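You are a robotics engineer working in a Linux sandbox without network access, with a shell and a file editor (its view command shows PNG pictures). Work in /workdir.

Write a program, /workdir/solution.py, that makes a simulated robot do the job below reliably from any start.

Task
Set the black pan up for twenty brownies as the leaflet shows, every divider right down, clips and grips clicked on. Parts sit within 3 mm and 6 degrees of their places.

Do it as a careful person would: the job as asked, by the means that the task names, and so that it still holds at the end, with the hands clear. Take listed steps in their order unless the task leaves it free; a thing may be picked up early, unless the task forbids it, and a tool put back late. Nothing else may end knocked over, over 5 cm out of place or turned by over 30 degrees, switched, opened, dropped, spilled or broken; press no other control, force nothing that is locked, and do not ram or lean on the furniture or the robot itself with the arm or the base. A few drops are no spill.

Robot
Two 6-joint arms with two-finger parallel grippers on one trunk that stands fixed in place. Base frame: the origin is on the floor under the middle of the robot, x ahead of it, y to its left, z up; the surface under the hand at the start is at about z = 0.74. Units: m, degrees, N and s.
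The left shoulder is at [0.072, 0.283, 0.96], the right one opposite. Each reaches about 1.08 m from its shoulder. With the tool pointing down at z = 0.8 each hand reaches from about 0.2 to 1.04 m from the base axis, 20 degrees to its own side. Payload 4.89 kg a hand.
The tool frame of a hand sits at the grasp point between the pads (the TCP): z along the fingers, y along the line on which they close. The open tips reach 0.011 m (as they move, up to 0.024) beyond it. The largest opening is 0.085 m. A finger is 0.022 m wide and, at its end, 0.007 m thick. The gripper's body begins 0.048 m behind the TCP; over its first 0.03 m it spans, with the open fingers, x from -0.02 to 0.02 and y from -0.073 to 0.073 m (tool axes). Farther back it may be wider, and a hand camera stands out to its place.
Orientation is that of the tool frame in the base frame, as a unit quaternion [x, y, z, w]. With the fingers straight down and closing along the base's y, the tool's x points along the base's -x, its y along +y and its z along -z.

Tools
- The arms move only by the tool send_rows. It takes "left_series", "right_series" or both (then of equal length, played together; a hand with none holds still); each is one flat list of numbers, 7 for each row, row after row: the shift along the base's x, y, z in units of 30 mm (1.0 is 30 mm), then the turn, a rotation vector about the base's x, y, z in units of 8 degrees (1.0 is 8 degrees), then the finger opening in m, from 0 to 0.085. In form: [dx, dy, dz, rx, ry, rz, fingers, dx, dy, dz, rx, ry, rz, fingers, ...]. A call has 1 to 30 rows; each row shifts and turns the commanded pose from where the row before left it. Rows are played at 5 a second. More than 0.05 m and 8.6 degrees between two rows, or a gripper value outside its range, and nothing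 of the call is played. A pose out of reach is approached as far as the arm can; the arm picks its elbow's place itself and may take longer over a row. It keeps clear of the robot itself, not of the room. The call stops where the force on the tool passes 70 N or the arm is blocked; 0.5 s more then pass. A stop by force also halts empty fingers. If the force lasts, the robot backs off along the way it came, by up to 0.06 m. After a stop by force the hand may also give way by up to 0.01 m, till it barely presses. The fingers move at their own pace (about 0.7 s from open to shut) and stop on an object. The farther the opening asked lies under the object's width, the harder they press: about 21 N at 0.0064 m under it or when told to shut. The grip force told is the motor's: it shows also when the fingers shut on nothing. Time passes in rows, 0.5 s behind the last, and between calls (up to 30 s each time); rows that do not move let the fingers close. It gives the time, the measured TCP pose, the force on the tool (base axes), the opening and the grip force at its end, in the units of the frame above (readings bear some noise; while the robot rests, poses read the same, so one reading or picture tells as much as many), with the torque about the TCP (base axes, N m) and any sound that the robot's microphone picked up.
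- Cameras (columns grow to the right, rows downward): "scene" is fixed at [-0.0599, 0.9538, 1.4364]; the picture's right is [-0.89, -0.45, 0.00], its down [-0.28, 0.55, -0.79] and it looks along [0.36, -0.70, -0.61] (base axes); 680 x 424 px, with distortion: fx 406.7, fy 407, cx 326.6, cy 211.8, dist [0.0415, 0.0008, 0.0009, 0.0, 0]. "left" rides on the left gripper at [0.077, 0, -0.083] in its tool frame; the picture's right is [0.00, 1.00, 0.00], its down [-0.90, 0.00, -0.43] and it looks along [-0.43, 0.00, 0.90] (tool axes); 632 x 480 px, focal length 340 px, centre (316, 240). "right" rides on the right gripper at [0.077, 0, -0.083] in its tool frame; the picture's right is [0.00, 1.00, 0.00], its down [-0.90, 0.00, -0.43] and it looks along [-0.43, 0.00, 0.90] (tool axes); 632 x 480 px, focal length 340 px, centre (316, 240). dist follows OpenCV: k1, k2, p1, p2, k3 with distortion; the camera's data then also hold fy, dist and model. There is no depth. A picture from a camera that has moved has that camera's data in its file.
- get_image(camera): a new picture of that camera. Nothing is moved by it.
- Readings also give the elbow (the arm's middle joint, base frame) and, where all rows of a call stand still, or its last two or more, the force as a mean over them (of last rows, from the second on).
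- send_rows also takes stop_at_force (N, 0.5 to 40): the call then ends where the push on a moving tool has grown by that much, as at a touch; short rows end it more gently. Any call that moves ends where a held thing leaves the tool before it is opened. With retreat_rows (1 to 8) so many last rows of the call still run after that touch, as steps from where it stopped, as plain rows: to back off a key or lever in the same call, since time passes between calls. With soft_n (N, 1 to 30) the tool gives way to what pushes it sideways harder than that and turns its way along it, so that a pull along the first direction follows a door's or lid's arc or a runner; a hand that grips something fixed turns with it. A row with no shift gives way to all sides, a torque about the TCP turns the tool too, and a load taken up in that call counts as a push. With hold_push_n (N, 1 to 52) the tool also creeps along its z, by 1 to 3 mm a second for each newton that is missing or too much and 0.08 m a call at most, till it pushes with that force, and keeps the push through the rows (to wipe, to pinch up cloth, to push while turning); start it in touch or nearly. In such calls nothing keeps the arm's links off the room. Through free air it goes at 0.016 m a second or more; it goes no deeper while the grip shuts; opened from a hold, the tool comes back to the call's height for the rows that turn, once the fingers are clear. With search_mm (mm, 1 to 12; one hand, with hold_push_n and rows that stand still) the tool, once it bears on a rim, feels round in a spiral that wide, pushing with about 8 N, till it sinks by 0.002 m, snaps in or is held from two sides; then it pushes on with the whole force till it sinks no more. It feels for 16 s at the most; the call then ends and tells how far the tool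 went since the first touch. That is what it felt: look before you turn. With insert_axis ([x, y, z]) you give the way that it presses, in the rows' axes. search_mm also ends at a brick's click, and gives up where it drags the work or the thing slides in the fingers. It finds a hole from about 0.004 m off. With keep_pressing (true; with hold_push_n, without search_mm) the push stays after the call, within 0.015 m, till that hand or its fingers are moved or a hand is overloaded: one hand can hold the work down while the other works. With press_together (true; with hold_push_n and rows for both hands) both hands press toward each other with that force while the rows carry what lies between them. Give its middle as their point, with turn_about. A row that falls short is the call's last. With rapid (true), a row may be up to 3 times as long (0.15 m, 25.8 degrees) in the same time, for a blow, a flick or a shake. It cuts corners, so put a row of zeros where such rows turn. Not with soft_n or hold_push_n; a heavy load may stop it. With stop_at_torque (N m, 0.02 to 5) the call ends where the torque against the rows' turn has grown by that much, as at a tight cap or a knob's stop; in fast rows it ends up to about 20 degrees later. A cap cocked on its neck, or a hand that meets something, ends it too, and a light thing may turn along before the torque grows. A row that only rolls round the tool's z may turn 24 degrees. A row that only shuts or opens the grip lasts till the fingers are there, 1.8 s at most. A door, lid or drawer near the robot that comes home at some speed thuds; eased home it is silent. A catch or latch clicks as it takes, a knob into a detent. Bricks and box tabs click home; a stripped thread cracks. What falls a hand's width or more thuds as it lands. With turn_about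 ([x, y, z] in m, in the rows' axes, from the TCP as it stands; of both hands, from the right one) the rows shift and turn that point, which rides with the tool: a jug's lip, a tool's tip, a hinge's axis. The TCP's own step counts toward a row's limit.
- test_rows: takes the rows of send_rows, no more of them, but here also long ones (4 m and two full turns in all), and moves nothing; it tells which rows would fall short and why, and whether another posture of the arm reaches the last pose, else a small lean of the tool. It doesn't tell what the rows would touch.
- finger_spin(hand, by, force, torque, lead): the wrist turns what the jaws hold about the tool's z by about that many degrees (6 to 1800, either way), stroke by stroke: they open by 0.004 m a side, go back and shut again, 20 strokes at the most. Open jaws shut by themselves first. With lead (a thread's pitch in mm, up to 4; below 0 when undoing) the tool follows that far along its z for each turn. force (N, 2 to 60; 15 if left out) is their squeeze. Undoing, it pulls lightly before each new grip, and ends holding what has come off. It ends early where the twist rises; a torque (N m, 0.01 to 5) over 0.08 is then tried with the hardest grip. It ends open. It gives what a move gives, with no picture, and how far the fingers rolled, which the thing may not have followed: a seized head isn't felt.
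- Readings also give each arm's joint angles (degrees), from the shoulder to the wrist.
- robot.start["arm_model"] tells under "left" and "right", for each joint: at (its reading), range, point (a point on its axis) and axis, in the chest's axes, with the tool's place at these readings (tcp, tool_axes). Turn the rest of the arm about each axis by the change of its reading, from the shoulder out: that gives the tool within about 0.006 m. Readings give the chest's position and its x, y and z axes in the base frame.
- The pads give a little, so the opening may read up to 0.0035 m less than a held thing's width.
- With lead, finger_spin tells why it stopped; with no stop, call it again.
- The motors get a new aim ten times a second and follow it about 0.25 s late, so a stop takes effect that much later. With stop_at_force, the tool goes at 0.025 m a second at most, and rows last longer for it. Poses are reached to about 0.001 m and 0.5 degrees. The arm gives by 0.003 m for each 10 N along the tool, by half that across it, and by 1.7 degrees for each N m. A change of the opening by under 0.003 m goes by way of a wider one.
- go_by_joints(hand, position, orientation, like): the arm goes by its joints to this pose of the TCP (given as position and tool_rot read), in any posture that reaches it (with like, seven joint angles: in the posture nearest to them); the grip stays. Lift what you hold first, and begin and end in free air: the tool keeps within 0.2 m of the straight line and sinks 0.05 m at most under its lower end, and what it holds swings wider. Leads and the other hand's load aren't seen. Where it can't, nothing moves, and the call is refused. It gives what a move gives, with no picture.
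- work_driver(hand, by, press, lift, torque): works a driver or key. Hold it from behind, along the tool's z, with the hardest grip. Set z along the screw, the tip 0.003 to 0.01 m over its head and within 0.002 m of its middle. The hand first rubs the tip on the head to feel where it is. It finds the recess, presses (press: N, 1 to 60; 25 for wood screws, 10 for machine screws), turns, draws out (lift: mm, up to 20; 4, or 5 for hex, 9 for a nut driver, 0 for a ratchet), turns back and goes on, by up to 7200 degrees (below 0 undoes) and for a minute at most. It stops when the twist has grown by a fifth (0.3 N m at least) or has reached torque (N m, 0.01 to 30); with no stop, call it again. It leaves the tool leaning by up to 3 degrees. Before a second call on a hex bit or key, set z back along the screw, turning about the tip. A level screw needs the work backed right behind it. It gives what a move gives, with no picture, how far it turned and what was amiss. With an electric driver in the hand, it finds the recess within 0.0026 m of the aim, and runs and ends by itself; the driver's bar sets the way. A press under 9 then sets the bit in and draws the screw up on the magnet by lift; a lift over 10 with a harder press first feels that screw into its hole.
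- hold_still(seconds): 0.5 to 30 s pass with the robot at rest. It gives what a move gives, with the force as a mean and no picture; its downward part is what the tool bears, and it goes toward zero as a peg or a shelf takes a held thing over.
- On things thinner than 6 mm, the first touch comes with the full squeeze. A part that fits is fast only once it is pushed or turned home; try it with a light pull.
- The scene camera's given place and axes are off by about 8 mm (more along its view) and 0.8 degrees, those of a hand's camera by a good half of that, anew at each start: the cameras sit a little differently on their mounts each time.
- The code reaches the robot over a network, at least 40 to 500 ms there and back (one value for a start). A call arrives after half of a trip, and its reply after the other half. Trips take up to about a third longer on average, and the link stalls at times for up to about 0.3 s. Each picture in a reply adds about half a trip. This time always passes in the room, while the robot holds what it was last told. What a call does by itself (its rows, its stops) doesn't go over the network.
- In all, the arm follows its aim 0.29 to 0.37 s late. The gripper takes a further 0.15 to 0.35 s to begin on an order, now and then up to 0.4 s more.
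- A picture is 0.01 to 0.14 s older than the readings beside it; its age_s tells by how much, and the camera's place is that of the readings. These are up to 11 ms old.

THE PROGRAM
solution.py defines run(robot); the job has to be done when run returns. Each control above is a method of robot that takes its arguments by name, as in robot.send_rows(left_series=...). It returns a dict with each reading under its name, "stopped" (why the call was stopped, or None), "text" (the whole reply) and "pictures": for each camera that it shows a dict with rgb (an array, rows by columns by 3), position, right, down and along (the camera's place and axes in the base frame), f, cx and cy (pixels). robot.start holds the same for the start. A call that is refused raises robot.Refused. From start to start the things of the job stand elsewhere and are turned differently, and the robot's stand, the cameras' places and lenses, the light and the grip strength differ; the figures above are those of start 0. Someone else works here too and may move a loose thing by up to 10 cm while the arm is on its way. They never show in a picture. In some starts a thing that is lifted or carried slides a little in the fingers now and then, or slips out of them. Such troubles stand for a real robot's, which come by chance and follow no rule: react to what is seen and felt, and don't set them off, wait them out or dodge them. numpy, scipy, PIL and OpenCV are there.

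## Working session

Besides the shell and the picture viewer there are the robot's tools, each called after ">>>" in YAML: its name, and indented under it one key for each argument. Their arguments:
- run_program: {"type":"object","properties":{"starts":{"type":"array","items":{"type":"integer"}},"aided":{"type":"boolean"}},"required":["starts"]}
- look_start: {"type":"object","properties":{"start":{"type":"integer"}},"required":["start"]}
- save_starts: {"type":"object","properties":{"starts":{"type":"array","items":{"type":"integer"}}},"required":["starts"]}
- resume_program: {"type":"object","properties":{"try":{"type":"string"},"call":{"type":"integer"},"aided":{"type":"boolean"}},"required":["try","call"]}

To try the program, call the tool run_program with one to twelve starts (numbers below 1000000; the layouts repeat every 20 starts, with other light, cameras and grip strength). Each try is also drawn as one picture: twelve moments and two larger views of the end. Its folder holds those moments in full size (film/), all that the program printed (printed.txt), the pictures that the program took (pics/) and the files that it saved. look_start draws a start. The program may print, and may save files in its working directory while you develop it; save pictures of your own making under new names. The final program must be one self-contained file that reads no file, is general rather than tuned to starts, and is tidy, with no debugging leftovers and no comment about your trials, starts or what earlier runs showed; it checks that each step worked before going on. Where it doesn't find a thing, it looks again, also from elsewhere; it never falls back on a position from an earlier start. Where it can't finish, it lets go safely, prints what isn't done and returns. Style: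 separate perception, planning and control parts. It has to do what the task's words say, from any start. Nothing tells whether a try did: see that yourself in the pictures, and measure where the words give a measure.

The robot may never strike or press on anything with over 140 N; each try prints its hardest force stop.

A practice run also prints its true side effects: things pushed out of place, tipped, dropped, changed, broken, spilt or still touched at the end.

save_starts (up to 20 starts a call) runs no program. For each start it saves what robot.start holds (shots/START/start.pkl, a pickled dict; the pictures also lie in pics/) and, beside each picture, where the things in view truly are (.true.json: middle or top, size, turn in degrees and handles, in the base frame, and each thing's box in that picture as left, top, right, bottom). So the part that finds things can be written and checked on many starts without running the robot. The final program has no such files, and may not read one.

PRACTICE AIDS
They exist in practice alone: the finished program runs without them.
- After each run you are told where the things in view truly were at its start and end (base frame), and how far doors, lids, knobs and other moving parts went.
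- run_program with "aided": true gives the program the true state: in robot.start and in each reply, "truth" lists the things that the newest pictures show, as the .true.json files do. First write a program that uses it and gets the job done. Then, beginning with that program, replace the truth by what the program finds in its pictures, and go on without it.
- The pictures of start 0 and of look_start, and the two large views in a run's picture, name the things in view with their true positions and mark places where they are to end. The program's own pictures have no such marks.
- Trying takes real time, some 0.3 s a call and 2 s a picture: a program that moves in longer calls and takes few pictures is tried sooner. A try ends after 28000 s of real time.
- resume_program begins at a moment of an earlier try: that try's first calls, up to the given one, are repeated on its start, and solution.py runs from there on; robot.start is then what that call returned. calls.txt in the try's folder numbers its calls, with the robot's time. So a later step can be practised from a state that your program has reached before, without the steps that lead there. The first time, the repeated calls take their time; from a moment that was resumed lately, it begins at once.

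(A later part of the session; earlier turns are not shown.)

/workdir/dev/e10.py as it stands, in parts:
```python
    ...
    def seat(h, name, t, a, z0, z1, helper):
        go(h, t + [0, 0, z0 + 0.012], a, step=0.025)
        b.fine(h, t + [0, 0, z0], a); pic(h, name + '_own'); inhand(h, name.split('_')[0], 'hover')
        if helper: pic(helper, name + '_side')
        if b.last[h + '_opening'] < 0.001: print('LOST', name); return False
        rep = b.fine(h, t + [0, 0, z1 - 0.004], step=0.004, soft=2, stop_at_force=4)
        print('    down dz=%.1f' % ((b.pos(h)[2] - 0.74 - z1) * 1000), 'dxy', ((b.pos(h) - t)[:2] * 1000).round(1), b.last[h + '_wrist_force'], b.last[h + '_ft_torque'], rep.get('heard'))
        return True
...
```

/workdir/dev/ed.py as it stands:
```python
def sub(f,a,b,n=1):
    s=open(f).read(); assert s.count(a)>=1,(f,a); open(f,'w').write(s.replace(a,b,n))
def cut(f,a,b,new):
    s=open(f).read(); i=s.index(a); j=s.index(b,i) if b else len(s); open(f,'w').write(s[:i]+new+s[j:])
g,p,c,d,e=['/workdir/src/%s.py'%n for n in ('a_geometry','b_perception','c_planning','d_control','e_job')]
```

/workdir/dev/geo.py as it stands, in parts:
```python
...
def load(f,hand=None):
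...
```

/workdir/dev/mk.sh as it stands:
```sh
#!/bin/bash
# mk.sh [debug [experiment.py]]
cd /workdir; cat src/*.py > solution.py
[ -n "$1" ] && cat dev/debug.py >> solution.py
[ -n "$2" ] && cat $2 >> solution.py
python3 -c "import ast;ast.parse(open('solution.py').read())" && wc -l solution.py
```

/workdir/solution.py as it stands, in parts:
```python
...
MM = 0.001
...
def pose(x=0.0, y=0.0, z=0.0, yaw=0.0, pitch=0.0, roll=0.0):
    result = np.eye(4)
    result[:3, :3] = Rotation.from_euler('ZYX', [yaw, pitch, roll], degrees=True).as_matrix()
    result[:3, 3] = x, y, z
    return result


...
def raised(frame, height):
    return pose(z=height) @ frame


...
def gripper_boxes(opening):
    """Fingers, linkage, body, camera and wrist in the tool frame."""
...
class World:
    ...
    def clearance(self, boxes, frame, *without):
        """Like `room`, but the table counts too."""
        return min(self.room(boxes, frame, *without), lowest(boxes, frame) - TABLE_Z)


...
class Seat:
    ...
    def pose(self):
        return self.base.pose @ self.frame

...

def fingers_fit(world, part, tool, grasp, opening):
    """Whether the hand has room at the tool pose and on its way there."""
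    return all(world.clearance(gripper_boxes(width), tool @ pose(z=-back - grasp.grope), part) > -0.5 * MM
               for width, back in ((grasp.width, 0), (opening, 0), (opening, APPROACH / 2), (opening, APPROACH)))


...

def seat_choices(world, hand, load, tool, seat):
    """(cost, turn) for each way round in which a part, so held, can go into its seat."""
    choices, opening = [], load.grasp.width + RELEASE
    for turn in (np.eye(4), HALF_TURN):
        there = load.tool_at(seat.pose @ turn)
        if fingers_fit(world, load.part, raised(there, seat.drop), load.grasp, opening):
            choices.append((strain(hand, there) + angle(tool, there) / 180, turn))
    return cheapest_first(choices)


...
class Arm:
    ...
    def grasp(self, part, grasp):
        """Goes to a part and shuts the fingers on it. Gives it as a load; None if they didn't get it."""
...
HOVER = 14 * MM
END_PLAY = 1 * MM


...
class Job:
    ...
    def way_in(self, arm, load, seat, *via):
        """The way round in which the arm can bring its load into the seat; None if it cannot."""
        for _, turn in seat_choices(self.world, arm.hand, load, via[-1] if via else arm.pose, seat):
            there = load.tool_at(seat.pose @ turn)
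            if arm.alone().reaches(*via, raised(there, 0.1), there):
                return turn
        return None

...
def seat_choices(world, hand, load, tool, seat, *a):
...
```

>>> run_program:
  starts: [207,208,211]
  aided: true

```text
start 207: the program ran to its end; ended at 726 s after 492 calls; force stops 0; side effects: none; picture: runs/044_start207/film.png
truly, at the start (base frame, m): square-cornered baking pan middle [0.553, 0.136, 0.768], turned -94.0 degrees; lifting insert middle [0.543, 0.542, 0.78], turned 89.0 degrees; long divider middle [0.623, -0.188, 0.768], turned -84.0 degrees; long divider middle [0.656, -0.184, 0.768], turned -84.0 degrees; long divider middle [0.689, -0.18, 0.768], turned -84.0 degrees; short divider middle [0.492, -0.202, 0.768], turned -84.0 degrees; short divider middle [0.525, -0.199, 0.768], turned -84.0 degrees; short divider middle [0.558, -0.195, 0.768], turned -84.0 degrees; short divider middle [0.59, -0.191, 0.768], turned -84.0 degrees; rim clip middle [0.348, 0.175, 0.748], turned -168.0 degrees; handle grip middle [0.388, 0.307, 0.749], turned -18.0 degrees; rim clip middle [0.345, 0.104, 0.748], turned -57.0 degrees; handle grip middle [0.337, 0.0, 0.749], turned 1.0 degrees; leaflet middle [0.79, 0.207, 0.873], turned -93.0 degrees; strip holder middle [0.59, -0.191, 0.751], turned -84.0 degrees
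truly, at the end (base frame, m): square-cornered baking pan middle [0.553, 0.136, 0.768], turned -94.0 degrees; lifting insert middle [0.553, 0.136, 0.787], turned 86.0 degrees; long divider middle [0.507, 0.14, 0.77], turned -94.0 degrees; long divider middle [0.553, 0.137, 0.77], turned -94.0 degrees; long divider middle [0.599, 0.133, 0.77], turned -94.0 degrees; short divider middle [0.558, 0.205, 0.77], turned 176.0 degrees; short divider middle [0.555, 0.159, 0.77], turned 176.0 degrees; short divider middle [0.551, 0.114, 0.77], turned 176.0 degrees; short divider middle [0.548, 0.068, 0.77], turned 176.0 degrees; rim clip middle [0.457, 0.143, 0.799], turned 86.0 degrees; handle grip middle [0.564, 0.288, 0.797], turned -94.0 degrees; rim clip middle [0.649, 0.129, 0.799], turned -94.0 degrees; handle grip middle [0.541, -0.016, 0.797], turned 86.0 degrees
Setback: the rim clip is not where it was
The pan is set up.

start 208: the program ran to its end; ended at 867 s after 533 calls; force stops 0; side effects: none; picture: runs/044_start208/film.png
truly, at the start (base frame, m): square-cornered baking pan middle [0.475, 0.224, 0.768], turned -81.0 degrees; lifting insert middle [0.429, 0.635, 0.78], turned -123.0 degrees; long divider middle [0.454, -0.115, 0.768], turned -79.0 degrees; long divider middle [0.487, -0.109, 0.768], turned -79.0 degrees; long divider middle [0.519, -0.102, 0.768], turned -79.0 degrees; short divider middle [0.325, -0.141, 0.768], turned -79.0 degrees; short divider middle [0.357, -0.135, 0.768], turned -79.0 degrees; short divider middle [0.39, -0.128, 0.768], turned -79.0 degrees; short divider middle [0.422, -0.122, 0.768], turned -79.0 degrees; rim clip middle [0.259, 0.251, 0.748], turned -120.0 degrees; handle grip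 middle [0.277, 0.401, 0.749], turned 65.0 degrees; rim clip middle [0.264, 0.13, 0.748], turned -61.0 degrees; handle grip middle [0.246, 0.048, 0.749], turned 87.0 degrees; strip holder middle [0.422, -0.122, 0.751], turned -79.0 degrees; leaflet middle [0.723, 0.181, 0.873], turned -89.0 degrees
truly, at the end (base frame, m): square-cornered baking pan middle [0.475, 0.224, 0.768], turned -81.0 degrees; lifting insert middle [0.475, 0.224, 0.787], turned -81.0 degrees; long divider middle [0.521, 0.232, 0.77], turned -81.0 degrees; long divider middle [0.43, 0.218, 0.77], turned -81.0 degrees; long divider middle [0.476, 0.224, 0.77], turned -81.0 degrees; short divider middle [0.465, 0.293, 0.77], turned -171.0 degrees; short divider middle [0.472, 0.247, 0.77], turned -171.0 degrees; short divider middle [0.479, 0.202, 0.77], turned -171.0 degrees; short divider middle [0.486, 0.156, 0.77], turned -171.0 degrees; rim clip middle [0.38, 0.21, 0.799], turned -81.0 degrees; handle grip middle [0.452, 0.375, 0.797], turned 99.0 degrees; rim clip middle [0.57, 0.239, 0.799], turned -81.0 degrees; handle grip middle [0.498, 0.074, 0.797], turned 98.0 degrees
Setback: the handle grip cannot be put in as it is held
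Setback: the handle grip is not where it was
Setback: the handle grip cannot be put in as it is held
The pan is set up.

start 211: the program ran to its end; ended at 647 s after 427 calls; force stops 0; side effects: none; picture: runs/044_start211/film.png
truly, at the start (base frame, m): square-cornered baking pan middle [0.508, 0.161, 0.768], turned -89.0 degrees; lifting insert middle [0.445, 0.518, 0.78], turned -84.0 degrees; long divider middle [0.552, -0.143, 0.768], turned -97.0 degrees; long divider middle [0.585, -0.147, 0.768], turned -97.0 degrees; long divider middle [0.618, -0.151, 0.768], turned -97.0 degrees; short divider middle [0.421, -0.127, 0.768], turned -97.0 degrees; short divider middle [0.454, -0.131, 0.768], turned -97.0 degrees; short divider middle [0.486, -0.135, 0.768], turned -97.0 degrees; short divider middle [0.519, -0.139, 0.768], turned -97.0 degrees; rim clip middle [0.339, 0.252, 0.748], turned 160.0 degrees; handle grip middle [0.313, 0.342, 0.749], turned 85.0 degrees; rim clip middle [0.333, 0.155, 0.748], turned 64.0 degrees; handle grip middle [0.347, -0.108, 0.749], turned 12.0 degrees; strip holder middle [0.519, -0.139, 0.751], turned -97.0 degrees; leaflet middle [0.773, 0.089, 0.873], turned -87.0 degrees
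truly, at the end (base frame, m): square-cornered baking pan middle [0.508, 0.161, 0.768], turned -89.0 degrees; lifting insert middle [0.508, 0.16, 0.787], turned -89.0 degrees; long divider middle [0.462, 0.16, 0.77], turned -89.0 degrees; long divider middle [0.508, 0.161, 0.77], turned -89.0 degrees; long divider middle [0.554, 0.161, 0.77], turned -89.0 degrees; short divider middle [0.508, 0.184, 0.77], turned -179.0 degrees; short divider middle [0.508, 0.137, 0.77], turned -179.0 degrees; short divider middle [0.509, 0.091, 0.77], turned -179.0 degrees; short divider middle [0.508, 0.23, 0.77], turned -180.0 degrees; rim clip middle [0.604, 0.162, 0.799], turned 91.0 degrees; handle grip middle [0.506, 0.313, 0.797], turned 91.0 degrees; rim clip middle [0.412, 0.16, 0.799], turned 91.0 degrees; handle grip middle [0.51, 0.008, 0.797], turned -89.0 degrees
The pan is set up.
```

```bash
cd /workdir; grep calibrated runs/044_*/log.txt; echo; grep -n -B14 -A22 "SETBACK" runs/044_start207/log.txt | grep -v "pic \|settle" | cut -c1-210; echo ======; awk '/== fill handle grip/{f=1} f' runs/044_start208/log.txt | grep -v "pic \|settle" | cut -c1-230 | awk '!/seat_choices/{n=0} /seat_choices/{n++} n<4'; echo =====;  awk '/== fill handle grip/{f=1} f' runs/044_start211/log.txt | grep "seat_choices\|pick" | cut -c1-230 | head -12
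```

```text
runs/044_start207/log.txt:  49.9   calibrated 0.98 [array([-2.4, -0.1, -3.5, -0.7,  0.2,  0.2]), array([-2.3, -5.9, -2.7,  0.2, -0.5, -0.5])] err [-0.1  0.2  2.4] yaw -0.3 tilt 0.0/0
runs/044_start208/log.txt:  54.3   calibrated 0.96 [array([ 3.8, -0. , -1.5, -0.2, -0.1, -0.2]), array([ 3.5,  1.4,  3.1,  0.2,  0.4, -0.1])] err [0.3 0.2 2.3] yaw -0.2 tilt 0.0/0
runs/044_start211/log.txt:  50.2   calibrated 0.97 [array([ 0.1,  1.8,  3.8,  0.2, -0.1,  0.3]), array([ 2.9,  1.8, -2.1,  0.3,  0.1, -0.4])] err [-0.  -0.3  2.3] yaw -0.3 tilt 0.0/0

258- 557.5   correct pan True 1.00/201 [ 0.1  0.3 -0.   0.  -0.   0.1] err [-0.2  0.4  2.3] yaw -0.2 tilt 0.0/0
259- 557.5   correct insert True 1.00/214 [-0.   0.1  0.   0.   0.  -0. ] err [-0.   0.8 -0. ] yaw -0.3 tilt 0.0/0
260- 557.5   confirm rim clip 0.95/78 err [-0.2  0.4 -0. ] yaw -0.2 tilt 0.0/0
261- 557.5 == fill rim clip [  0.  -96.2  51. ]
262- 557.5   choices 244 244 0.6s
263- 557.5    seat_choices left 2 ['10.7/0.5', '10.7/0.6'] [ 0.  -0.  26.7] [0. 0. 0. 0. 0. 0.] insert [ 0.4 -0.2  7.   0.   0.  -0.1]
264- 557.5  pick left rim clip [345.  103.9 748. ] roll 0 at [ 0.  -0.  26.7] open 38 att [ -0.    0.  -29.6 -27.9]
266- 561.5   correct rim clip True 1.00/69 [ 0.3 -0.6 -0.   0.  -0.   0.1] err [0.4 0.4 0. ] yaw -0.4 tilt 0.0/0
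268- 570.0     feel 5 False [-0.7  0.3 -0.4  0.2  0.3 -0.3] [-0.4, 0.6, 0.5] [0.0, -0.04, 0.04]
269- 571.5   held False 0.0 29.3 None [-0.1, 0.1, 0.4]
270- 571.5   lose rim clip 1.00/69 err [-39.6  68.4   0. ] yaw 0.6 tilt 0.0/0
271: 571.5 SETBACK in lose the rim clip is not where it was
272- 574.5  find rim clip
278- 590.7   correct pan True 0.99/955 [-0.2 -0.4 -0.  -0.  -0.  -0.1] err [0.2 0.2 2.3] yaw -0.3 tilt 0.0/0
279- 590.7   spot rim clip True 0.99/430 0.99/430 err [ 0.1  0.2 -0. ] yaw 0.3 tilt 0.0/0 5s pics [50, 51, 52, 53, 54] index 12 (0.12, True) [385.1  36.2 748. ]
281- 599.5   correct pan True 1.00/201 [ 0.1  0.4 -0.   0.   0.   0. ] err [-0.1  0.3  2.3] yaw -0.2 tilt 0.0/0
282- 599.5   correct insert True 1.00/217 [-0.  -0.1  0.   0.  -0.   0.1] err [ 0.1  0.7 -0. ] yaw -0.3 tilt 0.0/0
283- 599.5 == fill rim clip [  0.  -96.2  51. ]
284- 599.5   choices 146 146 0.4s
285- 599.5    seat_choices right 2 ['10.6/1.1', '10.6/1.6'] [-0.   0.  26.7] [0. 0. 0. 0. 0. 0.] insert [ 0.4 -0.2  7.   0.   0.  -0. ]
286- 604.3  pick right rim clip [385.1  36.2 748. ] roll 0 at [-0.   0.  26.7] open 38 att [ 0.  -0.  40.7 81.6]
288- 609.7   correct rim clip True 1.00/79 [ 0.6 -0.  -0.   0.  -0.   0.1] err [-0.2  0.8 -0. ] yaw 0.4 tilt 0.0/0
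290- 617.5     feel 5 False [-0.1 -0.2  0.7 -0.2  0.1 -0.4] [0.0, 0.0, 0.1] [0.0, 0.02, -0.02]
291- 618.9   held True 0.02 37.4 [ 0.1  0.  -0.7  0.  -0.1  0. ] [0.6, -0.7, 0.3]
293- 618.9   confirm rim clip 0.93/45 err [-0.1 -0.1 -0. ] yaw -0.2 tilt 0.1/0
======
 606.6 == fill handle grip [152.4   0.   48. ]
 606.6   choices 48 48 0.4s
 606.6    seat_choices left 1 ['0.4/-0.3', '0.4/inf'] [-6.1  0.  28.6] [0. 0. 0. 0. 0. 0.] insert [-0.2 -0.1  7.   0.   0.  -0. ]
 606.6  pick left handle grip [276.5 400.4 749. ] roll 0 at [-6.1  0.  28.6] open 40 att [  6.2  13.6  18.5 -43. ]
 611.3   correct handle grip True 1.00/106 [-0.5 -0.5  0.  -0.   0.  -0.2] err [ 0.2 -0.4 -0. ] yaw 0.3 tilt 0.0/0
 618.0     feel 5 False [ 0.1  1.1  0.3 -0.  -0.1  0.2] [-0.7, 0.6, -0.3] [0.01, 0.01, 0.01]
 619.7   held True 0.0219 27.8 [-0.1  0.  -0.3 -0.   0.1  0. ] [-0.5, -0.9, 1.1]
 619.7   confirm handle grip 0.95/62 err [ 0.5 -0.4  0. ] yaw 0.7 tilt 0.1/0
 622.2     feel 15 False [ 0.1 -0.4  0.4  0.   0.   0. ] [0.2, 0.0, 1.4] [0.03, 0.03, 0.03]
 622.2    seat_choices left 0 ['0.1/-0.3', '0.1/inf'] [-6.1  0.  28.6] [-0.1  0.  -0.3 -0.   0.1  0. ] insert [-0.2 -0.1  7.   0.   0.  -0. ]
 622.2  put_down left
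 632.7     feel 3 True [ 2.2 -0.2 -7.6 -0.2  0.   0.1] [-0.6, 1.2, 1.2] [0.03, -0.03, -0.02]
 635.7   down at [280.  409.8 748.9]
 635.7 SETBACK in fill the handle grip cannot be put in as it is held
 635.7  find handle grip
 652.7   spot handle grip True 1.00/471 1.00/471 err [ 0.2 -0.3 -0. ] yaw -0.3 tilt 0.0/0 5s pics [55, 56, 57, 58] index 13 (0.12, True) [280.2 409.7 749. ]
 663.1   correct pan True 1.00/185 [-0.   0.1 -0.   0.   0.  -0.1] err [0.7 0.2 2.3] yaw -0.2 tilt 0.0/0
 663.1   correct insert True 1.00/217 [0.  0.  0.  0.  0.  0.1] err [0.8 0.  0. ] yaw -0.2 tilt 0.0/0
 663.1 == fill handle grip [152.4   0.   48. ]
 663.1   choices 36 36 0.5s
 663.1    seat_choices left 1 ['0.4/-0.3', '0.4/inf'] [-6.1  0.  28.6] [0. 0. 0. 0. 0. 0.] insert [-0.2 -0.1  7.   0.   0.   0. ]
 663.1  pick left handle grip [280.2 409.7 749. ] roll 0 at [-6.1  0.  28.6] open 40 att [-10.6  10.7  37.6   7.1]
 667.9   correct handle grip True 1.00/107 [-0.1  0.1  0.  -0.   0.   0.1] err [ 0.4 -0.3 -0. ] yaw -0.2 tilt 0.0/0
 677.5     feel 5 False [ 0.  -0.4 -0.5 -0.4  0.   0.1] [1.1, 0.6, 0.9] [-0.02, 0.04, 0.01]
 679.0   held True 0.022 27.6 [-0.  -0.   0.5 -0.  -0.   0. ] [-0.4, 0.1, 1.3]
 679.0   confirm handle grip 0.97/60 err [0.6 0.6 0.1] yaw -0.3 tilt 0.3/0
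 681.5     feel 15 False [-0.1 -0.2  0.3  0.   0.   0. ] [-0.3, 0.3, -0.2] [0.04, -0.02, 0.0]
 681.5    seat_choices left 1 ['0.9/-0.3', '0.9/inf'] [-6.1  0.  28.6] [-0.  -0.   0.5 -0.  -0.   0. ] insert [-0.2 -0.1  7.   0.   0.   0. ]
 688.3   confirm pan 0.96/67 err [0.7 0.2 2.3] yaw -0.2 tilt 0.0/0
 696.5     feel 9 True [ 2.3  0.3 -8.1  0.   0.1 -0.2] [-0.5, 0.7, 2.1] [-0.09, -0.01, 0.03]
 696.5   click_on True [ 0.2 -0.3  0.4 -0.  -0.1  0.2] snap
 704.5   correct pan True 0.99/158 [-0.  -0.  -0.  -0.  -0.   0.1] err [0.7 0.1 2.3] yaw -0.2 tilt 0.0/0
 704.5   correct insert True 1.00/215 [-0.  -0.   0.   0.  -0.  -0.1] err [ 0.8 -0.   0. ] yaw -0.2 tilt 0.0/0
 704.5   confirm handle grip 0.99/121 err [ 0.3 -0.3 -0. ] yaw -0.2 tilt 0.0/0
 704.5 == fill handle grip [-152.4    0.    48. ]
 704.5   choices 284 284 0.5s
 704.5    seat_choices left 2 ['2.7/0.4', '2.7/1.2'] [ 0.  -0.  26.5] [0. 0. 0. 0. 0. 0.] insert [-0.2 -0.1  7.   0.   0.  -0. ]
 704.5  pick left handle grip [245.4  47.  749. ] roll 0 at [ 0.  -0.  26.5] open 40 att [ -0.   -0.  -44.8  41.4]
 709.5   correct handle grip True 1.00/107 [-0.2 -0.2 -0.   0.  -0.  -0.1] err [-0.4 -0.9 -0. ] yaw -0.5 tilt 0.0/0
 715.4     feel 5 True [ -0.5  -0.3 -13.7  -0.3   0.1  -0. ] [0.1, -0.3, 0.6] [0.05, 0.01, 0.01]
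 715.4   held False 0.0398 0.2 None [0.1, -0.3, 0.6]
 715.4   lose handle grip 1.00/107 err [-50.4 -15.9  -0. ] yaw -2.5 tilt 0.0/0
 715.4 SETBACK in lose the handle grip is not where it was
 718.0  find handle grip
 743.7   spot handle grip True 0.99/571 0.99/571 err [ 0.8 -0.4 -0. ] yaw 0.1 tilt 0.0/0 6s pics [65, 66, 67, 68, 69] index 11 (0.12, True) [296.8  62.6 749. ]
 759.0   correct pan True 1.00/157 [ 0.   0.1 -0.   0.  -0.  -0. ] err [0.6 0.1 2.3] yaw -0.2 tilt 0.0/0
 759.0   correct insert True 1.00/201 [ 0. -0.  0.  0. -0.  0.] err [0.8 0.  0. ] yaw -0.2 tilt 0.0/0
 759.0 == fill handle grip [-152.4    0.    48. ]
 759.0   choices 268 268 0.6s
 759.0    seat_choices left 2 ['0.4/0.7', '0.4/1.4'] [-6.1  0.  28.6] [0. 0. 0. 0. 0. 0.] insert [-0.2 -0.2  7.   0.   0.  -0. ]
 759.0  pick left handle grip [296.8  62.6 749. ] roll 0 at [-6.1  0.  28.6] open 40 att [  0.2  15.  -33.   32.1]
 763.6   correct handle grip True 1.00/107 [-0.2  0.3 -0.   0.  -0.  -0.1] err [ 0.9 -0.7 -0. ] yaw 0.0 tilt 0.0/0
 773.0     feel 5 False [ 0.2 -0.2  0.7 -0.1 -0.1  0.2] [0.0, -0.9, 0.4] [-0.03, 0.01, 0.01]
 774.7   held True 0.0221 27.8 [-0.2 -0.  -0.7 -0.   0.1  0. ] [0.0, -0.7, 0.4]
 774.7   confirm handle grip 0.98/61 err [0.9 0.2 0.1] yaw -0.2 tilt 0.1/0
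 777.3     feel 15 False [-0.1  0.2  0.7  0.   0.   0. ] [0.2, 0.2, -0.3] [0.01, -0.02, -0.02]
 777.3    seat_choices left 0 ['-0.2/0.7', '-0.2/1.4'] [-6.1  0.  28.6] [-0.2 -0.  -0.7 -0.   0.1  0. ] insert [-0.2 -0.2  7.   0.   0.  -0. ]
 777.3  put_down left
 787.4     feel 3 True [ 1.6 -0.6 -8.3 -0.1 -0.3 -0.1] [-1.2, 0.7, 0.4] [0.06, 0.02, -0.02]
 790.4   down at [315.1  94.1 749.4]
 790.4 SETBACK in fill the handle grip cannot be put in as it is held
 790.4  find handle grip
 810.5   correct pan True 0.99/837 [ 0.1  0.1  0.  -0.   0.  -0. ] err [0.5 0.2 2.3] yaw -0.2 tilt 0.0/0
 810.5   spot handle grip True 0.99/597 0.99/557 err [-0.  -0.8  0. ] yaw 0.1 tilt 0.0/0 6s pics [73, 74, 75, 76, 77] index 11 (0.12, True) [315.   94.2 749. ]
 821.2   correct pan True 1.00/160 [ 0.3  0.  -0.   0.  -0.   0. ] err [0.4 0.5 2.3] yaw -0.2 tilt 0.0/0
 821.2   correct insert True 1.00/215 [-0. -0.  0.  0.  0.  0.] err [0.6 0.3 0. ] yaw -0.2 tilt 0.0/0
 821.2 == fill handle grip [-152.4    0.    48. ]
 821.2   choices 152 152 0.6s
 821.2    seat_choices left 2 ['0.4/0.7', '0.4/1.5'] [ 6.1 -0.  28.6] [0. 0. 0. 0. 0. 0.] insert [-0.2 -0.2  7.   0.   0.   0. ]
 821.2  pick left handle grip [315.   94.2 749. ] roll 0 at [ 6.1 -0.  28.6] open 40 att [-10.6 -10.6 -30.5 -14.4]
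 825.6   correct handle grip True 1.00/114 [-0.1 -0.1  0.  -0.   0.   0. ] err [ 0.1 -0.8  0. ] yaw 0.1 tilt 0.0/0
 832.9     feel 5 False [ 0.   0.1 -0.1  0.2  0.   0.1] [0.7, -0.6, 0.0] [-0.01, 0.04, 0.01]
 834.4   held True 0.0222 27.6 [-0.   0.   0.1 -0.  -0.   0. ] [0.7, 1.7, -0.4]
 834.4   confirm handle grip 0.90/73 err [ 0.1 -0.7  0.1] yaw 0.4 tilt 0.1/0
 836.9     feel 15 False [ 0.  -0.1  0.7  0.   0.   0. ] [0.0, -0.2, 0.4] [-0.02, 0.0, 0.04]
 836.9    seat_choices left 2 ['0.5/0.7', '0.5/1.5'] [ 6.1 -0.  28.6] [-0.   0.   0.1 -0.  -0.   0. ] insert [-0.2 -0.2  7.   0.   0.   0. ]
 843.6   confirm pan 0.53/51 err [0.4 0.5 2.3] yaw -0.2 tilt 0.0/0
 851.9     feel 9 True [-2.1  0.1 -8.5  0.   0.   0.4] [0.0, -0.2, -0.2] [-0.04, -0.02, -0.02]
 851.9   click_on True [ 0.2 -0.1  0.7 -0.  -0.  -0.4] snap
 859.6   correct pan True 1.00/129 [-0.1  0.  -0.   0.  -0.  -0.1] err [0.4 0.4 2.3] yaw -0.2 tilt 0.0/0
 859.6   correct insert True 1.00/218 [-0.1  0.   0.   0.  -0.  -0.1] err [0.6 0.2 0. ] yaw -0.3 tilt 0.0/0
 859.6   confirm handle grip 0.99/121 err [ 0.6 -0.2 -0. ] yaw 0.8 tilt 0.0/0
 859.6 == check
 861.9   correct pan True 1.00/130 [-0.1  0.1 -0.   0.   0.  -0.1] err [0.4 0.3 2.3] yaw -0.3 tilt 0.0/0
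 861.9   correct insert True 1.00/216 [0.1 0.  0.  0.  0.  0.1] err [0.5 0.2 0. ] yaw -0.3 tilt 0.0/0
 861.9   confirm insert 1.00/216 err [0.5 0.2 0. ] yaw -0.3 tilt 0.0/0
 861.9   confirm long divider 1.00/166 err [ 0.  -0.7  0. ] yaw -0.3 tilt 0.0/0
 861.9   confirm long divider 0.79/165 err [-0.5  0.2  0. ] yaw -0.3 tilt 0.0/0
 861.9   confirm long divider 0.89/149 err [-0.  -0.9 -0. ] yaw -0.3 tilt 0.0/0
 861.9   confirm short divider 0.98/143 err [-0.1 -0.   0. ] yaw -0.3 tilt 0.0/0
 861.9   confirm short divider 0.98/120 err [-0.  -0.6  0. ] yaw -0.3 tilt 0.0/0
 861.9   confirm short divider 0.99/119 err [ 0.  -0.1  0. ] yaw -0.3 tilt 0.0/0
 861.9   confirm short divider 0.89/140 err [ 0.1 -0.6 -0. ] yaw -0.3 tilt 0.0/0
 861.9   confirm rim clip 0.95/78 err [ 0.3 -0.2 -0. ] yaw -0.3 tilt 0.0/0
 861.9   confirm rim clip 0.86/92 err [ 0.5 -0.1 -0. ] yaw -0.3 tilt 0.0/0
 861.9   confirm handle grip 0.99/121 err [ 0.3 -0.  -0. ] yaw -0.3 tilt 0.0/0
 861.9   confirm handle grip 1.00/121 err [ 0.4 -0.3 -0. ] yaw 0.7 tilt 0.0/0
 866.4 RSS 398 CPU 54
=====
 559.8    seat_choices left 1 ['0.4/-0.1', '0.4/inf'] [-6.1  0.  28.6] [0. 0. 0. 0. 0. 0.] insert [-1.  -0.2  7.   0.   0.  -0.1]
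 559.8  pick left handle grip [312.4 341.8 749. ] roll 0 at [-6.1  0.  28.6] open 40 att [  1.3  14.9   9.1 -14.2]
 574.1    seat_choices left 1 ['1.2/-0.1', '1.2/inf'] [-6.1  0.  28.6] [-0.8  0.   0.5 -0.   0.2  0. ] insert [-1.  -0.2  7.   0.   0.  -0.1]
 592.5    seat_choices right 2 ['2.4/1.5', '2.4/0.7'] [-0.   0.  26.5] [0. 0. 0. 0. 0. 0.] insert [-0.9 -0.2  7.   0.   0.  -0.1]
 597.2  pick right handle grip [ 347.4 -107.6  749. ] roll 0 at [-0.   0.  26.5] open 40 att [ 0.   0.  29.  73.2]
 612.4    seat_choices right 2 ['1.9/1.5', '1.9/0.7'] [-0.   0.  26.5] [ 0.2  0.  -0.9  0.   0.2  0. ] insert [-0.9 -0.2  7.   0.   0.  -0.1]
```

```bash
cd /workdir; python3 - <<'E'
exec(open('/workdir/dev/ed.py').read())
sub(c, '''def fingers_fit(world, part, tool, grasp, opening):
    """Whether the hand has room at the tool pose and on its way there."""
    return all(world.clearance(gripper_boxes(width), tool @ pose(z=-back - grasp.grope), part) > -0.5 * MM
''', '''def fingers_fit(world, part, tool, grasp, opening, slack=0.0):
    """Whether the hand has room at the tool pose and on its way there; its boxes are a little larger than it is."""
    return all(world.clearance(gripper_boxes(width), tool @ pose(z=-back - grasp.grope), part) > -0.5 * MM - slack
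''')
sub(c, '''def seat_choices(world, hand, load, tool, seat):''', '''def seat_choices(world, hand, load, tool, seat, slack):''')
sub(c, '''raised(there, seat.drop), load.grasp, opening):''', '''raised(there, seat.drop), load.grasp, opening, slack):''')
sub(e, '''        for _, turn in seat_choices(self.world, arm.hand, load, via[-1] if via else arm.pose, seat):
''', '''        slack = GRASP_PLAY if load is arm.load else 0
        for _, turn in seat_choices(self.world, arm.hand, load, via[-1] if via else arm.pose, seat, slack):
''')
sub(e, '''END_PLAY = 1 * MM
''', '''END_PLAY, GRASP_PLAY = 1 * MM, 2 * MM
''')
E
dev/mk.sh; awk 'length>120{print FILENAME": "FNR}' solution.py
```

```text
1792 solution.py
```

>>> run_program:
  starts: [312,313,314,315,316,317]

```text
start 312: the program ran to its end; ended at 658 s after 442 calls; force stops 0; side effects: none; picture: runs/045_start312/film.png
truly, at the start (base frame, m): square-cornered baking pan middle [0.561, 0.126, 0.768], turned -88.0 degrees; lifting insert middle [0.63, 0.59, 0.78], turned 130.0 degrees; long divider middle [0.607, -0.202, 0.768], turned -80.0 degrees; long divider middle [0.639, -0.196, 0.768], turned -80.0 degrees; long divider middle [0.672, -0.19, 0.768], turned -80.0 degrees; short divider middle [0.477, -0.225, 0.768], turned -80.0 degrees; short divider middle [0.509, -0.219, 0.768], turned -80.0 degrees; short divider middle [0.542, -0.213, 0.768], turned -80.0 degrees; short divider middle [0.574, -0.207, 0.768], turned -80.0 degrees; rim clip middle [0.406, 0.196, 0.748], turned -89.0 degrees; handle grip middle [0.387, 0.349, 0.749], turned -124.0 degrees; rim clip middle [0.376, 0.038, 0.748], turned 6.0 degrees; handle grip middle [0.361, -0.089, 0.749], turned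 171.0 degrees; leaflet middle [0.81, 0.185, 0.873], turned -94.0 degrees; strip holder middle [0.574, -0.207, 0.751], turned -80.0 degrees
truly, at the end (base frame, m): square-cornered baking pan middle [0.56, 0.126, 0.768], turned -88.0 degrees; lifting insert middle [0.56, 0.127, 0.787], turned 92.0 degrees; long divider middle [0.514, 0.126, 0.77], turned -88.0 degrees; long divider middle [0.56, 0.128, 0.77], turned -88.0 degrees; long divider middle [0.606, 0.128, 0.77], turned -88.0 degrees; short divider middle [0.558, 0.196, 0.77], turned 2.0 degrees; short divider middle [0.56, 0.15, 0.77], turned 2.0 degrees; short divider middle [0.561, 0.104, 0.77], turned 2.0 degrees; short divider middle [0.563, 0.058, 0.77], turned 1.0 degrees; rim clip middle [0.464, 0.124, 0.799], turned -88.0 degrees; handle grip middle [0.556, 0.279, 0.797], turned -88.0 degrees; rim clip middle [0.656, 0.129, 0.799], turned -88.0 degrees; handle grip middle [0.565, -0.026, 0.797], turned 91.0 degrees
The pan is set up.

start 313: the program ran to its end; ended at 794 s after 474 calls; force stops 0; side effects: none; picture: runs/045_start313/film.png
truly, at the start (base frame, m): square-cornered baking pan middle [0.516, 0.05, 0.768], turned -91.0 degrees; lifting insert middle [0.458, 0.436, 0.78], turned -17.0 degrees; long divider middle [0.566, -0.251, 0.768], turned -93.0 degrees; long divider middle [0.599, -0.253, 0.768], turned -93.0 degrees; long divider middle [0.632, -0.255, 0.768], turned -93.0 degrees; short divider middle [0.434, -0.243, 0.768], turned -93.0 degrees; short divider middle [0.467, -0.245, 0.768], turned -93.0 degrees; short divider middle [0.5, -0.247, 0.768], turned -93.0 degrees; short divider middle [0.533, -0.249, 0.768], turned -93.0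 degrees; rim clip middle [0.342, 0.073, 0.748], turned 40.0 degrees; handle grip middle [0.342, 0.167, 0.749], turned -19.0 degrees; rim clip middle [0.323, -0.036, 0.748], turned -35.0 degrees; handle grip middle [0.306, -0.183, 0.749], turned 145.0 degrees; leaflet middle [0.784, 0.136, 0.873], turned -92.0 degrees; strip holder middle [0.533, -0.249, 0.751], turned -93.0 degrees
truly, at the end (base frame, m): square-cornered baking pan middle [0.516, 0.05, 0.768], turned -91.0 degrees; lifting insert middle [0.517, 0.05, 0.787], turned -91.0 degrees; long divider middle [0.47, 0.051, 0.77], turned -91.0 degrees; long divider middle [0.517, 0.051, 0.77], turned -91.0 degrees; long divider middle [0.563, 0.05, 0.77], turned -91.0 degrees; short divider middle [0.518, 0.12, 0.77], turned 179.0 degrees; short divider middle [0.516, 0.027, 0.77], turned 179.0 degrees; short divider middle [0.515, -0.019, 0.77], turned 179.0 degrees; short divider middle [0.517, 0.073, 0.77], turned 179.0 degrees; rim clip middle [0.42, 0.051, 0.799], turned 89.0 degrees; handle grip middle [0.518, 0.202, 0.797], turned -91.0 degrees; rim clip middle [0.612, 0.048, 0.799], turned 89.0 degrees; handle grip middle [0.514, -0.103, 0.797], turned 89.0 degrees
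Setback: the handle grip is not where it was
The pan is set up.

start 314: the program ran to its end; ended at 669 s after 469 calls; force stops 0; side effects: none; picture: runs/045_start314/film.png
truly, at the start (base frame, m): square-cornered baking pan middle [0.493, 0.145, 0.768], turned -86.0 degrees; lifting insert middle [0.487, 0.429, 0.78], turned 2.0 degrees; long divider middle [0.495, -0.278, 0.768], turned -115.0 degrees; long divider middle [0.525, -0.292, 0.768], turned -115.0 degrees; long divider middle [0.555, -0.306, 0.768], turned -115.0 degrees; short divider middle [0.375, -0.222, 0.768], turned -115.0 degrees; short divider middle [0.405, -0.236, 0.768], turned -115.0 degrees; short divider middle [0.435, -0.25, 0.768], turned -115.0 degrees; short divider middle [0.465, -0.264, 0.768], turned -115.0 degrees; rim clip middle [0.327, 0.143, 0.748], turned 143.0 degrees; handle grip middle [0.328, 0.243, 0.749], turned 20.0 degrees; rim clip middle [0.316, 0.013, 0.748], turned -14.0 degrees; handle grip middle [0.311, -0.085, 0.749], turned -87.0 degrees; leaflet middle [0.795, 0.083, 0.873], turned -91.0 degrees; strip holder middle [0.465, -0.264, 0.751], turned -115.0 degrees
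truly, at the end (base frame, m): square-cornered baking pan middle [0.493, 0.145, 0.768], turned -86.0 degrees; lifting insert middle [0.492, 0.145, 0.787], turned -85.0 degrees; long divider middle [0.538, 0.149, 0.77], turned -86.0 degrees; long divider middle [0.493, 0.145, 0.77], turned -85.0 degrees; long divider middle [0.447, 0.141, 0.77], turned -86.0 degrees; short divider middle [0.487, 0.213, 0.77], turned -175.0 degrees; short divider middle [0.49, 0.168, 0.77], turned -175.0 degrees; short divider middle [0.495, 0.122, 0.77], turned -175.0 degrees; short divider middle [0.498, 0.076, 0.77], turned -175.0 degrees; rim clip middle [0.397, 0.137, 0.799], turned 94.0 degrees; handle grip middle [0.481, 0.297, 0.797], turned 94.0 degrees; rim clip middle [0.588, 0.152, 0.799], turned -86.0 degrees; handle grip middle [0.504, -0.007, 0.797], turned -85.0 degrees
Setback: the short divider slipped out of the fingers
The pan is set up.

start 315: the program ran to its end; ended at 786 s after 492 calls; force stops 0; side effects: none; picture: runs/045_start315/film.png
truly, at the start (base frame, m): square-cornered baking pan middle [0.471, 0.185, 0.768], turned -98.0 degrees; lifting insert middle [0.508, 0.542, 0.78], turned -101.0 degrees; long divider middle [0.467, -0.223, 0.768], turned -118.0 degrees; long divider middle [0.496, -0.239, 0.768], turned -118.0 degrees; long divider middle [0.525, -0.254, 0.768], turned -118.0 degrees; short divider middle [0.351, -0.16, 0.768], turned -118.0 degrees; short divider middle [0.38, -0.176, 0.768], turned -118.0 degrees; short divider middle [0.409, -0.191, 0.768], turned -118.0 degrees; short divider middle [0.438, -0.207, 0.768], turned -118.0 degrees; rim clip middle [0.301, 0.176, 0.748], turned 175.0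 degrees; handle grip middle [0.282, 0.298, 0.749], turned -90.0 degrees; rim clip middle [0.261, 0.105, 0.748], turned -164.0 degrees; handle grip middle [0.251, -0.024, 0.749], turned -163.0 degrees; leaflet middle [0.725, 0.105, 0.873], turned -90.0 degrees; strip holder middle [0.438, -0.207, 0.751], turned -118.0 degrees
truly, at the end (base frame, m): square-cornered baking pan middle [0.47, 0.185, 0.768], turned -98.0 degrees; lifting insert middle [0.471, 0.185, 0.787], turned -98.0 degrees; long divider middle [0.425, 0.192, 0.77], turned -98.0 degrees; long divider middle [0.471, 0.186, 0.77], turned -98.0 degrees; long divider middle [0.516, 0.179, 0.77], turned -98.0 degrees; short divider middle [0.462, 0.117, 0.77], turned 172.0 degrees; short divider middle [0.468, 0.163, 0.77], turned 172.0 degrees; short divider middle [0.474, 0.208, 0.77], turned 172.0 degrees; short divider middle [0.481, 0.254, 0.77], turned 172.0 degrees; rim clip middle [0.375, 0.198, 0.799], turned 82.0 degrees; handle grip middle [0.491, 0.336, 0.797], turned -98.0 degrees; rim clip middle [0.565, 0.172, 0.799], turned -98.0 degrees; handle grip middle [0.449, 0.034, 0.797], turned 83.0 degrees
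Setback: the long divider slipped out of the fingers
The pan is set up.

start 316: the program ran to its end; ended at 757 s after 498 calls; force stops 0; side effects: none; picture: runs/045_start316/film.png
truly, at the start (base frame, m): square-cornered baking pan middle [0.486, 0.085, 0.768], turned -92.0 degrees; lifting insert middle [0.469, 0.523, 0.78], turned -126.0 degrees; long divider middle [0.433, -0.231, 0.768], turned -72.0 degrees; long divider middle [0.464, -0.221, 0.768], turned -72.0 degrees; long divider middle [0.496, -0.211, 0.768], turned -72.0 degrees; short divider middle [0.307, -0.271, 0.768], turned -72.0 degrees; short divider middle [0.338, -0.261, 0.768], turned -72.0 degrees; short divider middle [0.37, -0.251, 0.768], turned -72.0 degrees; short divider middle [0.401, -0.241, 0.768], turned -72.0 degrees; rim clip middle [0.257, 0.181, 0.748], turned -2.0 degrees; handle grip middle [0.321, 0.267, 0.749], turned -20.0 degrees; rim clip middle [0.257, 0.008, 0.748], turned 44.0 degrees; handle grip middle [0.261, -0.084, 0.749], turned 109.0 degrees; leaflet middle [0.723, 0.124, 0.873], turned -96.0 degrees; strip holder middle [0.401, -0.241, 0.751], turned -72.0 degrees
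truly, at the end (base frame, m): square-cornered baking pan middle [0.486, 0.085, 0.768], turned -92.0 degrees; lifting insert middle [0.486, 0.085, 0.787], turned 88.0 degrees; long divider middle [0.44, 0.086, 0.77], turned -92.0 degrees; long divider middle [0.486, 0.085, 0.77], turned -92.0 degrees; long divider middle [0.532, 0.083, 0.77], turned -92.0 degrees; short divider middle [0.483, 0.016, 0.77], turned -2.0 degrees; short divider middle [0.485, 0.062, 0.77], turned -2.0 degrees; short divider middle [0.486, 0.108, 0.77], turned -2.0 degrees; short divider middle [0.488, 0.154, 0.77], turned -2.0 degrees; rim clip middle [0.582, 0.082, 0.799], turned -92.0 degrees; handle grip middle [0.491, 0.238, 0.797], turned -92.0 degrees; rim clip middle [0.39, 0.088, 0.799], turned 88.0 degrees; handle grip middle [0.481, -0.067, 0.797], turned 88.0 degrees
Setback: the insert is not where it was
Setback: the insert slipped out of the fingers
The pan is set up.

start 317: the program ran to its end; ended at 747 s after 477 calls; force stops 0; side effects: none; picture: runs/045_start317/film.png
truly, at the start (base frame, m): square-cornered baking pan middle [0.574, 0.08, 0.768], turned -92.0 degrees; lifting insert middle [0.545, 0.437, 0.78], turned -117.0 degrees; long divider middle [0.59, -0.271, 0.768], turned -119.0 degrees; long divider middle [0.619, -0.287, 0.768], turned -119.0 degrees; long divider middle [0.648, -0.303, 0.768], turned -119.0 degrees; short divider middle [0.474, -0.208, 0.768], turned -119.0 degrees; short divider middle [0.503, -0.224, 0.768], turned -119.0 degrees; short divider middle [0.532, -0.24, 0.768], turned -119.0 degrees; short divider middle [0.561, -0.256, 0.768], turned -119.0 degrees; rim clip middle [0.438, 0.192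, 0.748], turned -82.0 degrees; handle grip middle [0.331, 0.33, 0.749], turned 25.0 degrees; rim clip middle [0.401, 0.037, 0.748], turned 55.0 degrees; handle grip middle [0.383, -0.04, 0.749], turned -70.0 degrees; strip holder middle [0.561, -0.256, 0.751], turned -119.0 degrees; leaflet middle [0.839, 0.137, 0.873], turned -94.0 degrees
truly, at the end (base frame, m): square-cornered baking pan middle [0.573, 0.079, 0.768], turned -92.0 degrees; lifting insert middle [0.574, 0.08, 0.787], turned 88.0 degrees; long divider middle [0.62, 0.078, 0.77], turned -92.0 degrees; long divider middle [0.574, 0.08, 0.77], turned -92.0 degrees; long divider middle [0.528, 0.081, 0.77], turned -92.0 degrees; short divider middle [0.576, 0.149, 0.77], turned 178.0 degrees; short divider middle [0.574, 0.103, 0.77], turned 178.0 degrees; short divider middle [0.573, 0.057, 0.77], turned 178.0 degrees; short divider middle [0.572, 0.01, 0.77], turned 179.0 degrees; rim clip middle [0.669, 0.076, 0.799], turned -92.0 degrees; handle grip middle [0.578, 0.232, 0.797], turned 88.0 degrees; rim clip middle [0.477, 0.083, 0.799], turned 88.0 degrees; handle grip middle [0.568, -0.073, 0.797], turned -92.0 degrees
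Setback: the insert is not where it was
The pan is set up.
```

```bash
cd /workdir; cmp solution.py runs/045_start312/solution.py && cp solution.py dev/sol_045.py && echo same; cat > dev/chk.py <<'E'
import numpy as np, sys
SEAT = {'I': [(0, 0, 787, 0)], 'L': [(0, y, 770, 0) for y in (46, 0, -46)], 'S': [(x, 0, 770, 90) for x in (-69, -23, 23, 69)],
        'C': [(0, y, 799, 0) for y in (96.2, -96.2)], 'G': [(x, 0, 797, 90) for x in (152.4, -152.4)]}
for line in sys.stdin:
    name, pan, *parts = [p.split() for p in line.strip().split(';')]
    px, py, pyaw = map(float, pan); c, s = np.cos(np.radians(pyaw)), np.sin(np.radians(pyaw)); worst = []; used = set()
    for k, *v in parts:
        x, y, z, yaw = map(float, v); lx, ly = c * (x - px) + s * (y - py), -s * (x - px) + c * (y - py)
        d, seat = min((np.linalg.norm([lx - q[0], ly - q[1], z - q[2]]), q) for q in SEAT[k]); used.add((k, seat))
        worst.append((d, abs((yaw - pyaw - seat[3] + 90) % 180 - 90), k))
    print(name[0], 'seats filled', len(used), 'worst %.1f mm (%s), %.0f deg' % (max(worst)[0], max(worst)[2], max(w[1] for w in worst)))
E
python3 dev/chk.py <<'E'
312;560 126 -88;I 560 127 787 92;L 514 126 770 -88;L 560 128 770 -88;L 606 128 770 -88;S 558 196 770 2;S 560 150 770 2;S 561 104 770 2;S 563 58 770 1;C 464 124 799 -88;G 556 279 797 -88;C 656 129 799 -88;G 565 -26 797 91
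313;516 50 -91;I 517 50 787 -91;L 470 51 770 -91;L 517 51 770 -91;L 563 50 770 -91;S 518 120 770 179;S 516 27 770 179;S 515 -19 770 179;S 517 73 770 179;C 420 51 799 89;G 518 202 797 -91;C 612 48 799 89;G 514 -103 797 89
314;493 145 -86;I 492 145 787 -85;L 538 149 770 -86;L 493 145 770 -85;L 447 141 770 -86;S 487 213 770 -175;S 490 168 770 -175;S 495 122 770 -175;S 498 76 770 -175;C 397 137 799 94;G 481 297 797 94;C 588 152 799 -86;G 504 -7 797 -85
315;470 185 -98;I 471 185 787 -98;L 425 192 770 -98;L 471 186 770 -98;L 516 179 770 -98;S 462 117 770 172;S 468 163 770 172;S 474 208 770 172;S 481 254 770 172;C 375 198 799 82;G 491 336 797 -98;C 565 172 799 -98;G 449 34 797 83
316;486 85 -92;I 486 85 787 88;L 440 86 770 -92;L 486 85 770 -92;L 532 83 770 -92;S 483 16 770 -2;S 485 62 770 -2;S 486 108 770 -2;S 488 154 770 -2;C 582 82 799 -92;G 491 238 797 -92;C 390 88 799 88;G 481 -67 797 88
317;573 79 -92;I 574 80 787 88;L 620 78 770 -92;L 574 80 770 -92;L 528 81 770 -92;S 576 149 770 178;S 574 103 770 178;S 573 57 770 178;S 572 10 770 179;C 669 76 799 -92;G 578 232 797 88;C 477 83 799 88;G 568 -73 797 -92
E
python3 - <<'E'
import cv2, glob, numpy as np
ims = []
for s in range(312, 318):
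    f = sorted(glob.glob(f'/workdir/runs/045_start{s}/pics/*.png'))[-1]
    im = cv2.imread(f)[::-1, ::-1][60:420, 100:540].copy(); im = (255 * (im / 255.) ** 0.75).astype(np.uint8); cv2.putText(im, str(s), (190, 16), 0, 0.6, (255, 0, 0), 2); ims.append(im)
cv2.imwrite('/workdir/dev/v.png', np.vstack([np.hstack(ims[:3]), np.hstack(ims[3:])]))
E
```

```text
same
312 seats filled 12 worst 2.0 mm (L), 90 deg
313 seats filled 12 worst 1.4 mm (L), 90 deg
314 seats filled 12 worst 1.4 mm (S), 90 deg
315 seats filled 12 worst 1.6 mm (S), 90 deg
316 seats filled 12 worst 0.8 mm (S), 90 deg
317 seats filled 12 worst 1.4 mm (L), 90 deg
```

View /workdir/dev/v.png

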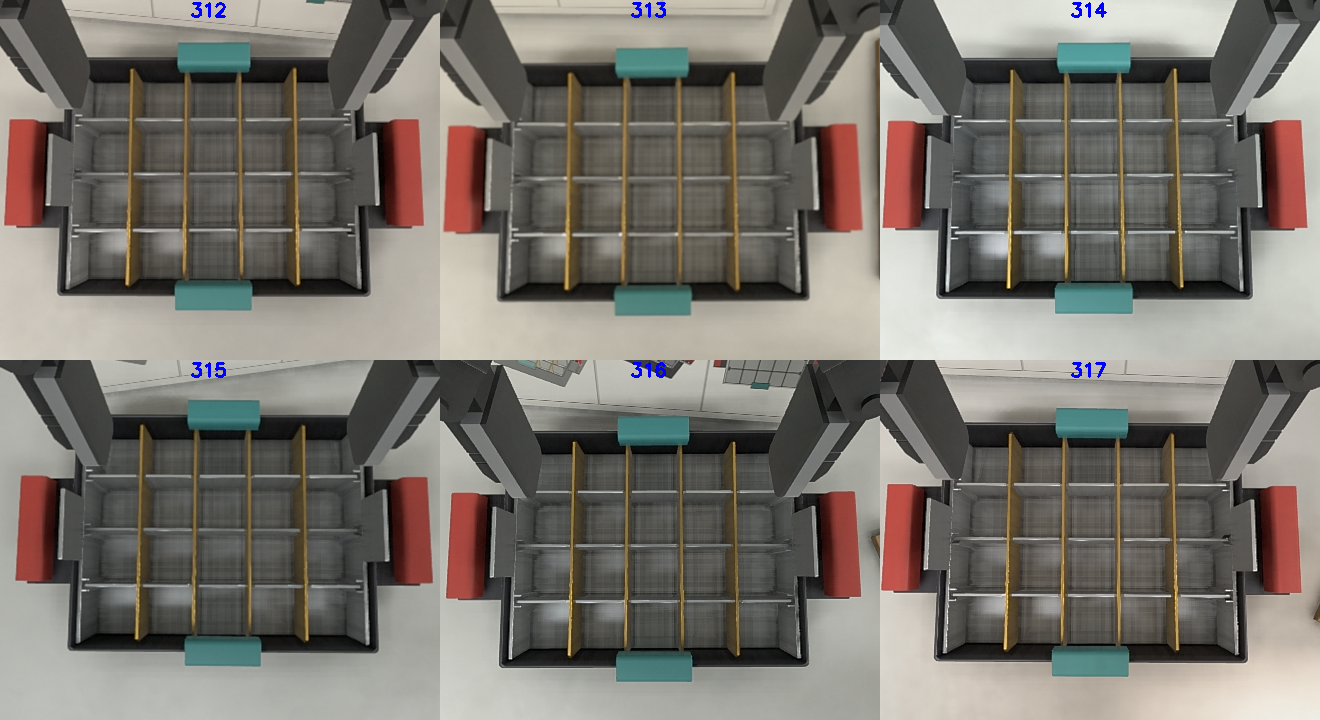

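```bash
cd /workdir; sed -i "s/'G': \[(x, 0, 797, 90)/'G': [(x, 0, 797, 0)/" dev/chk.py; cmp solution.py dev/sol_045.py && echo unchanged
```

```text
unchanged
```

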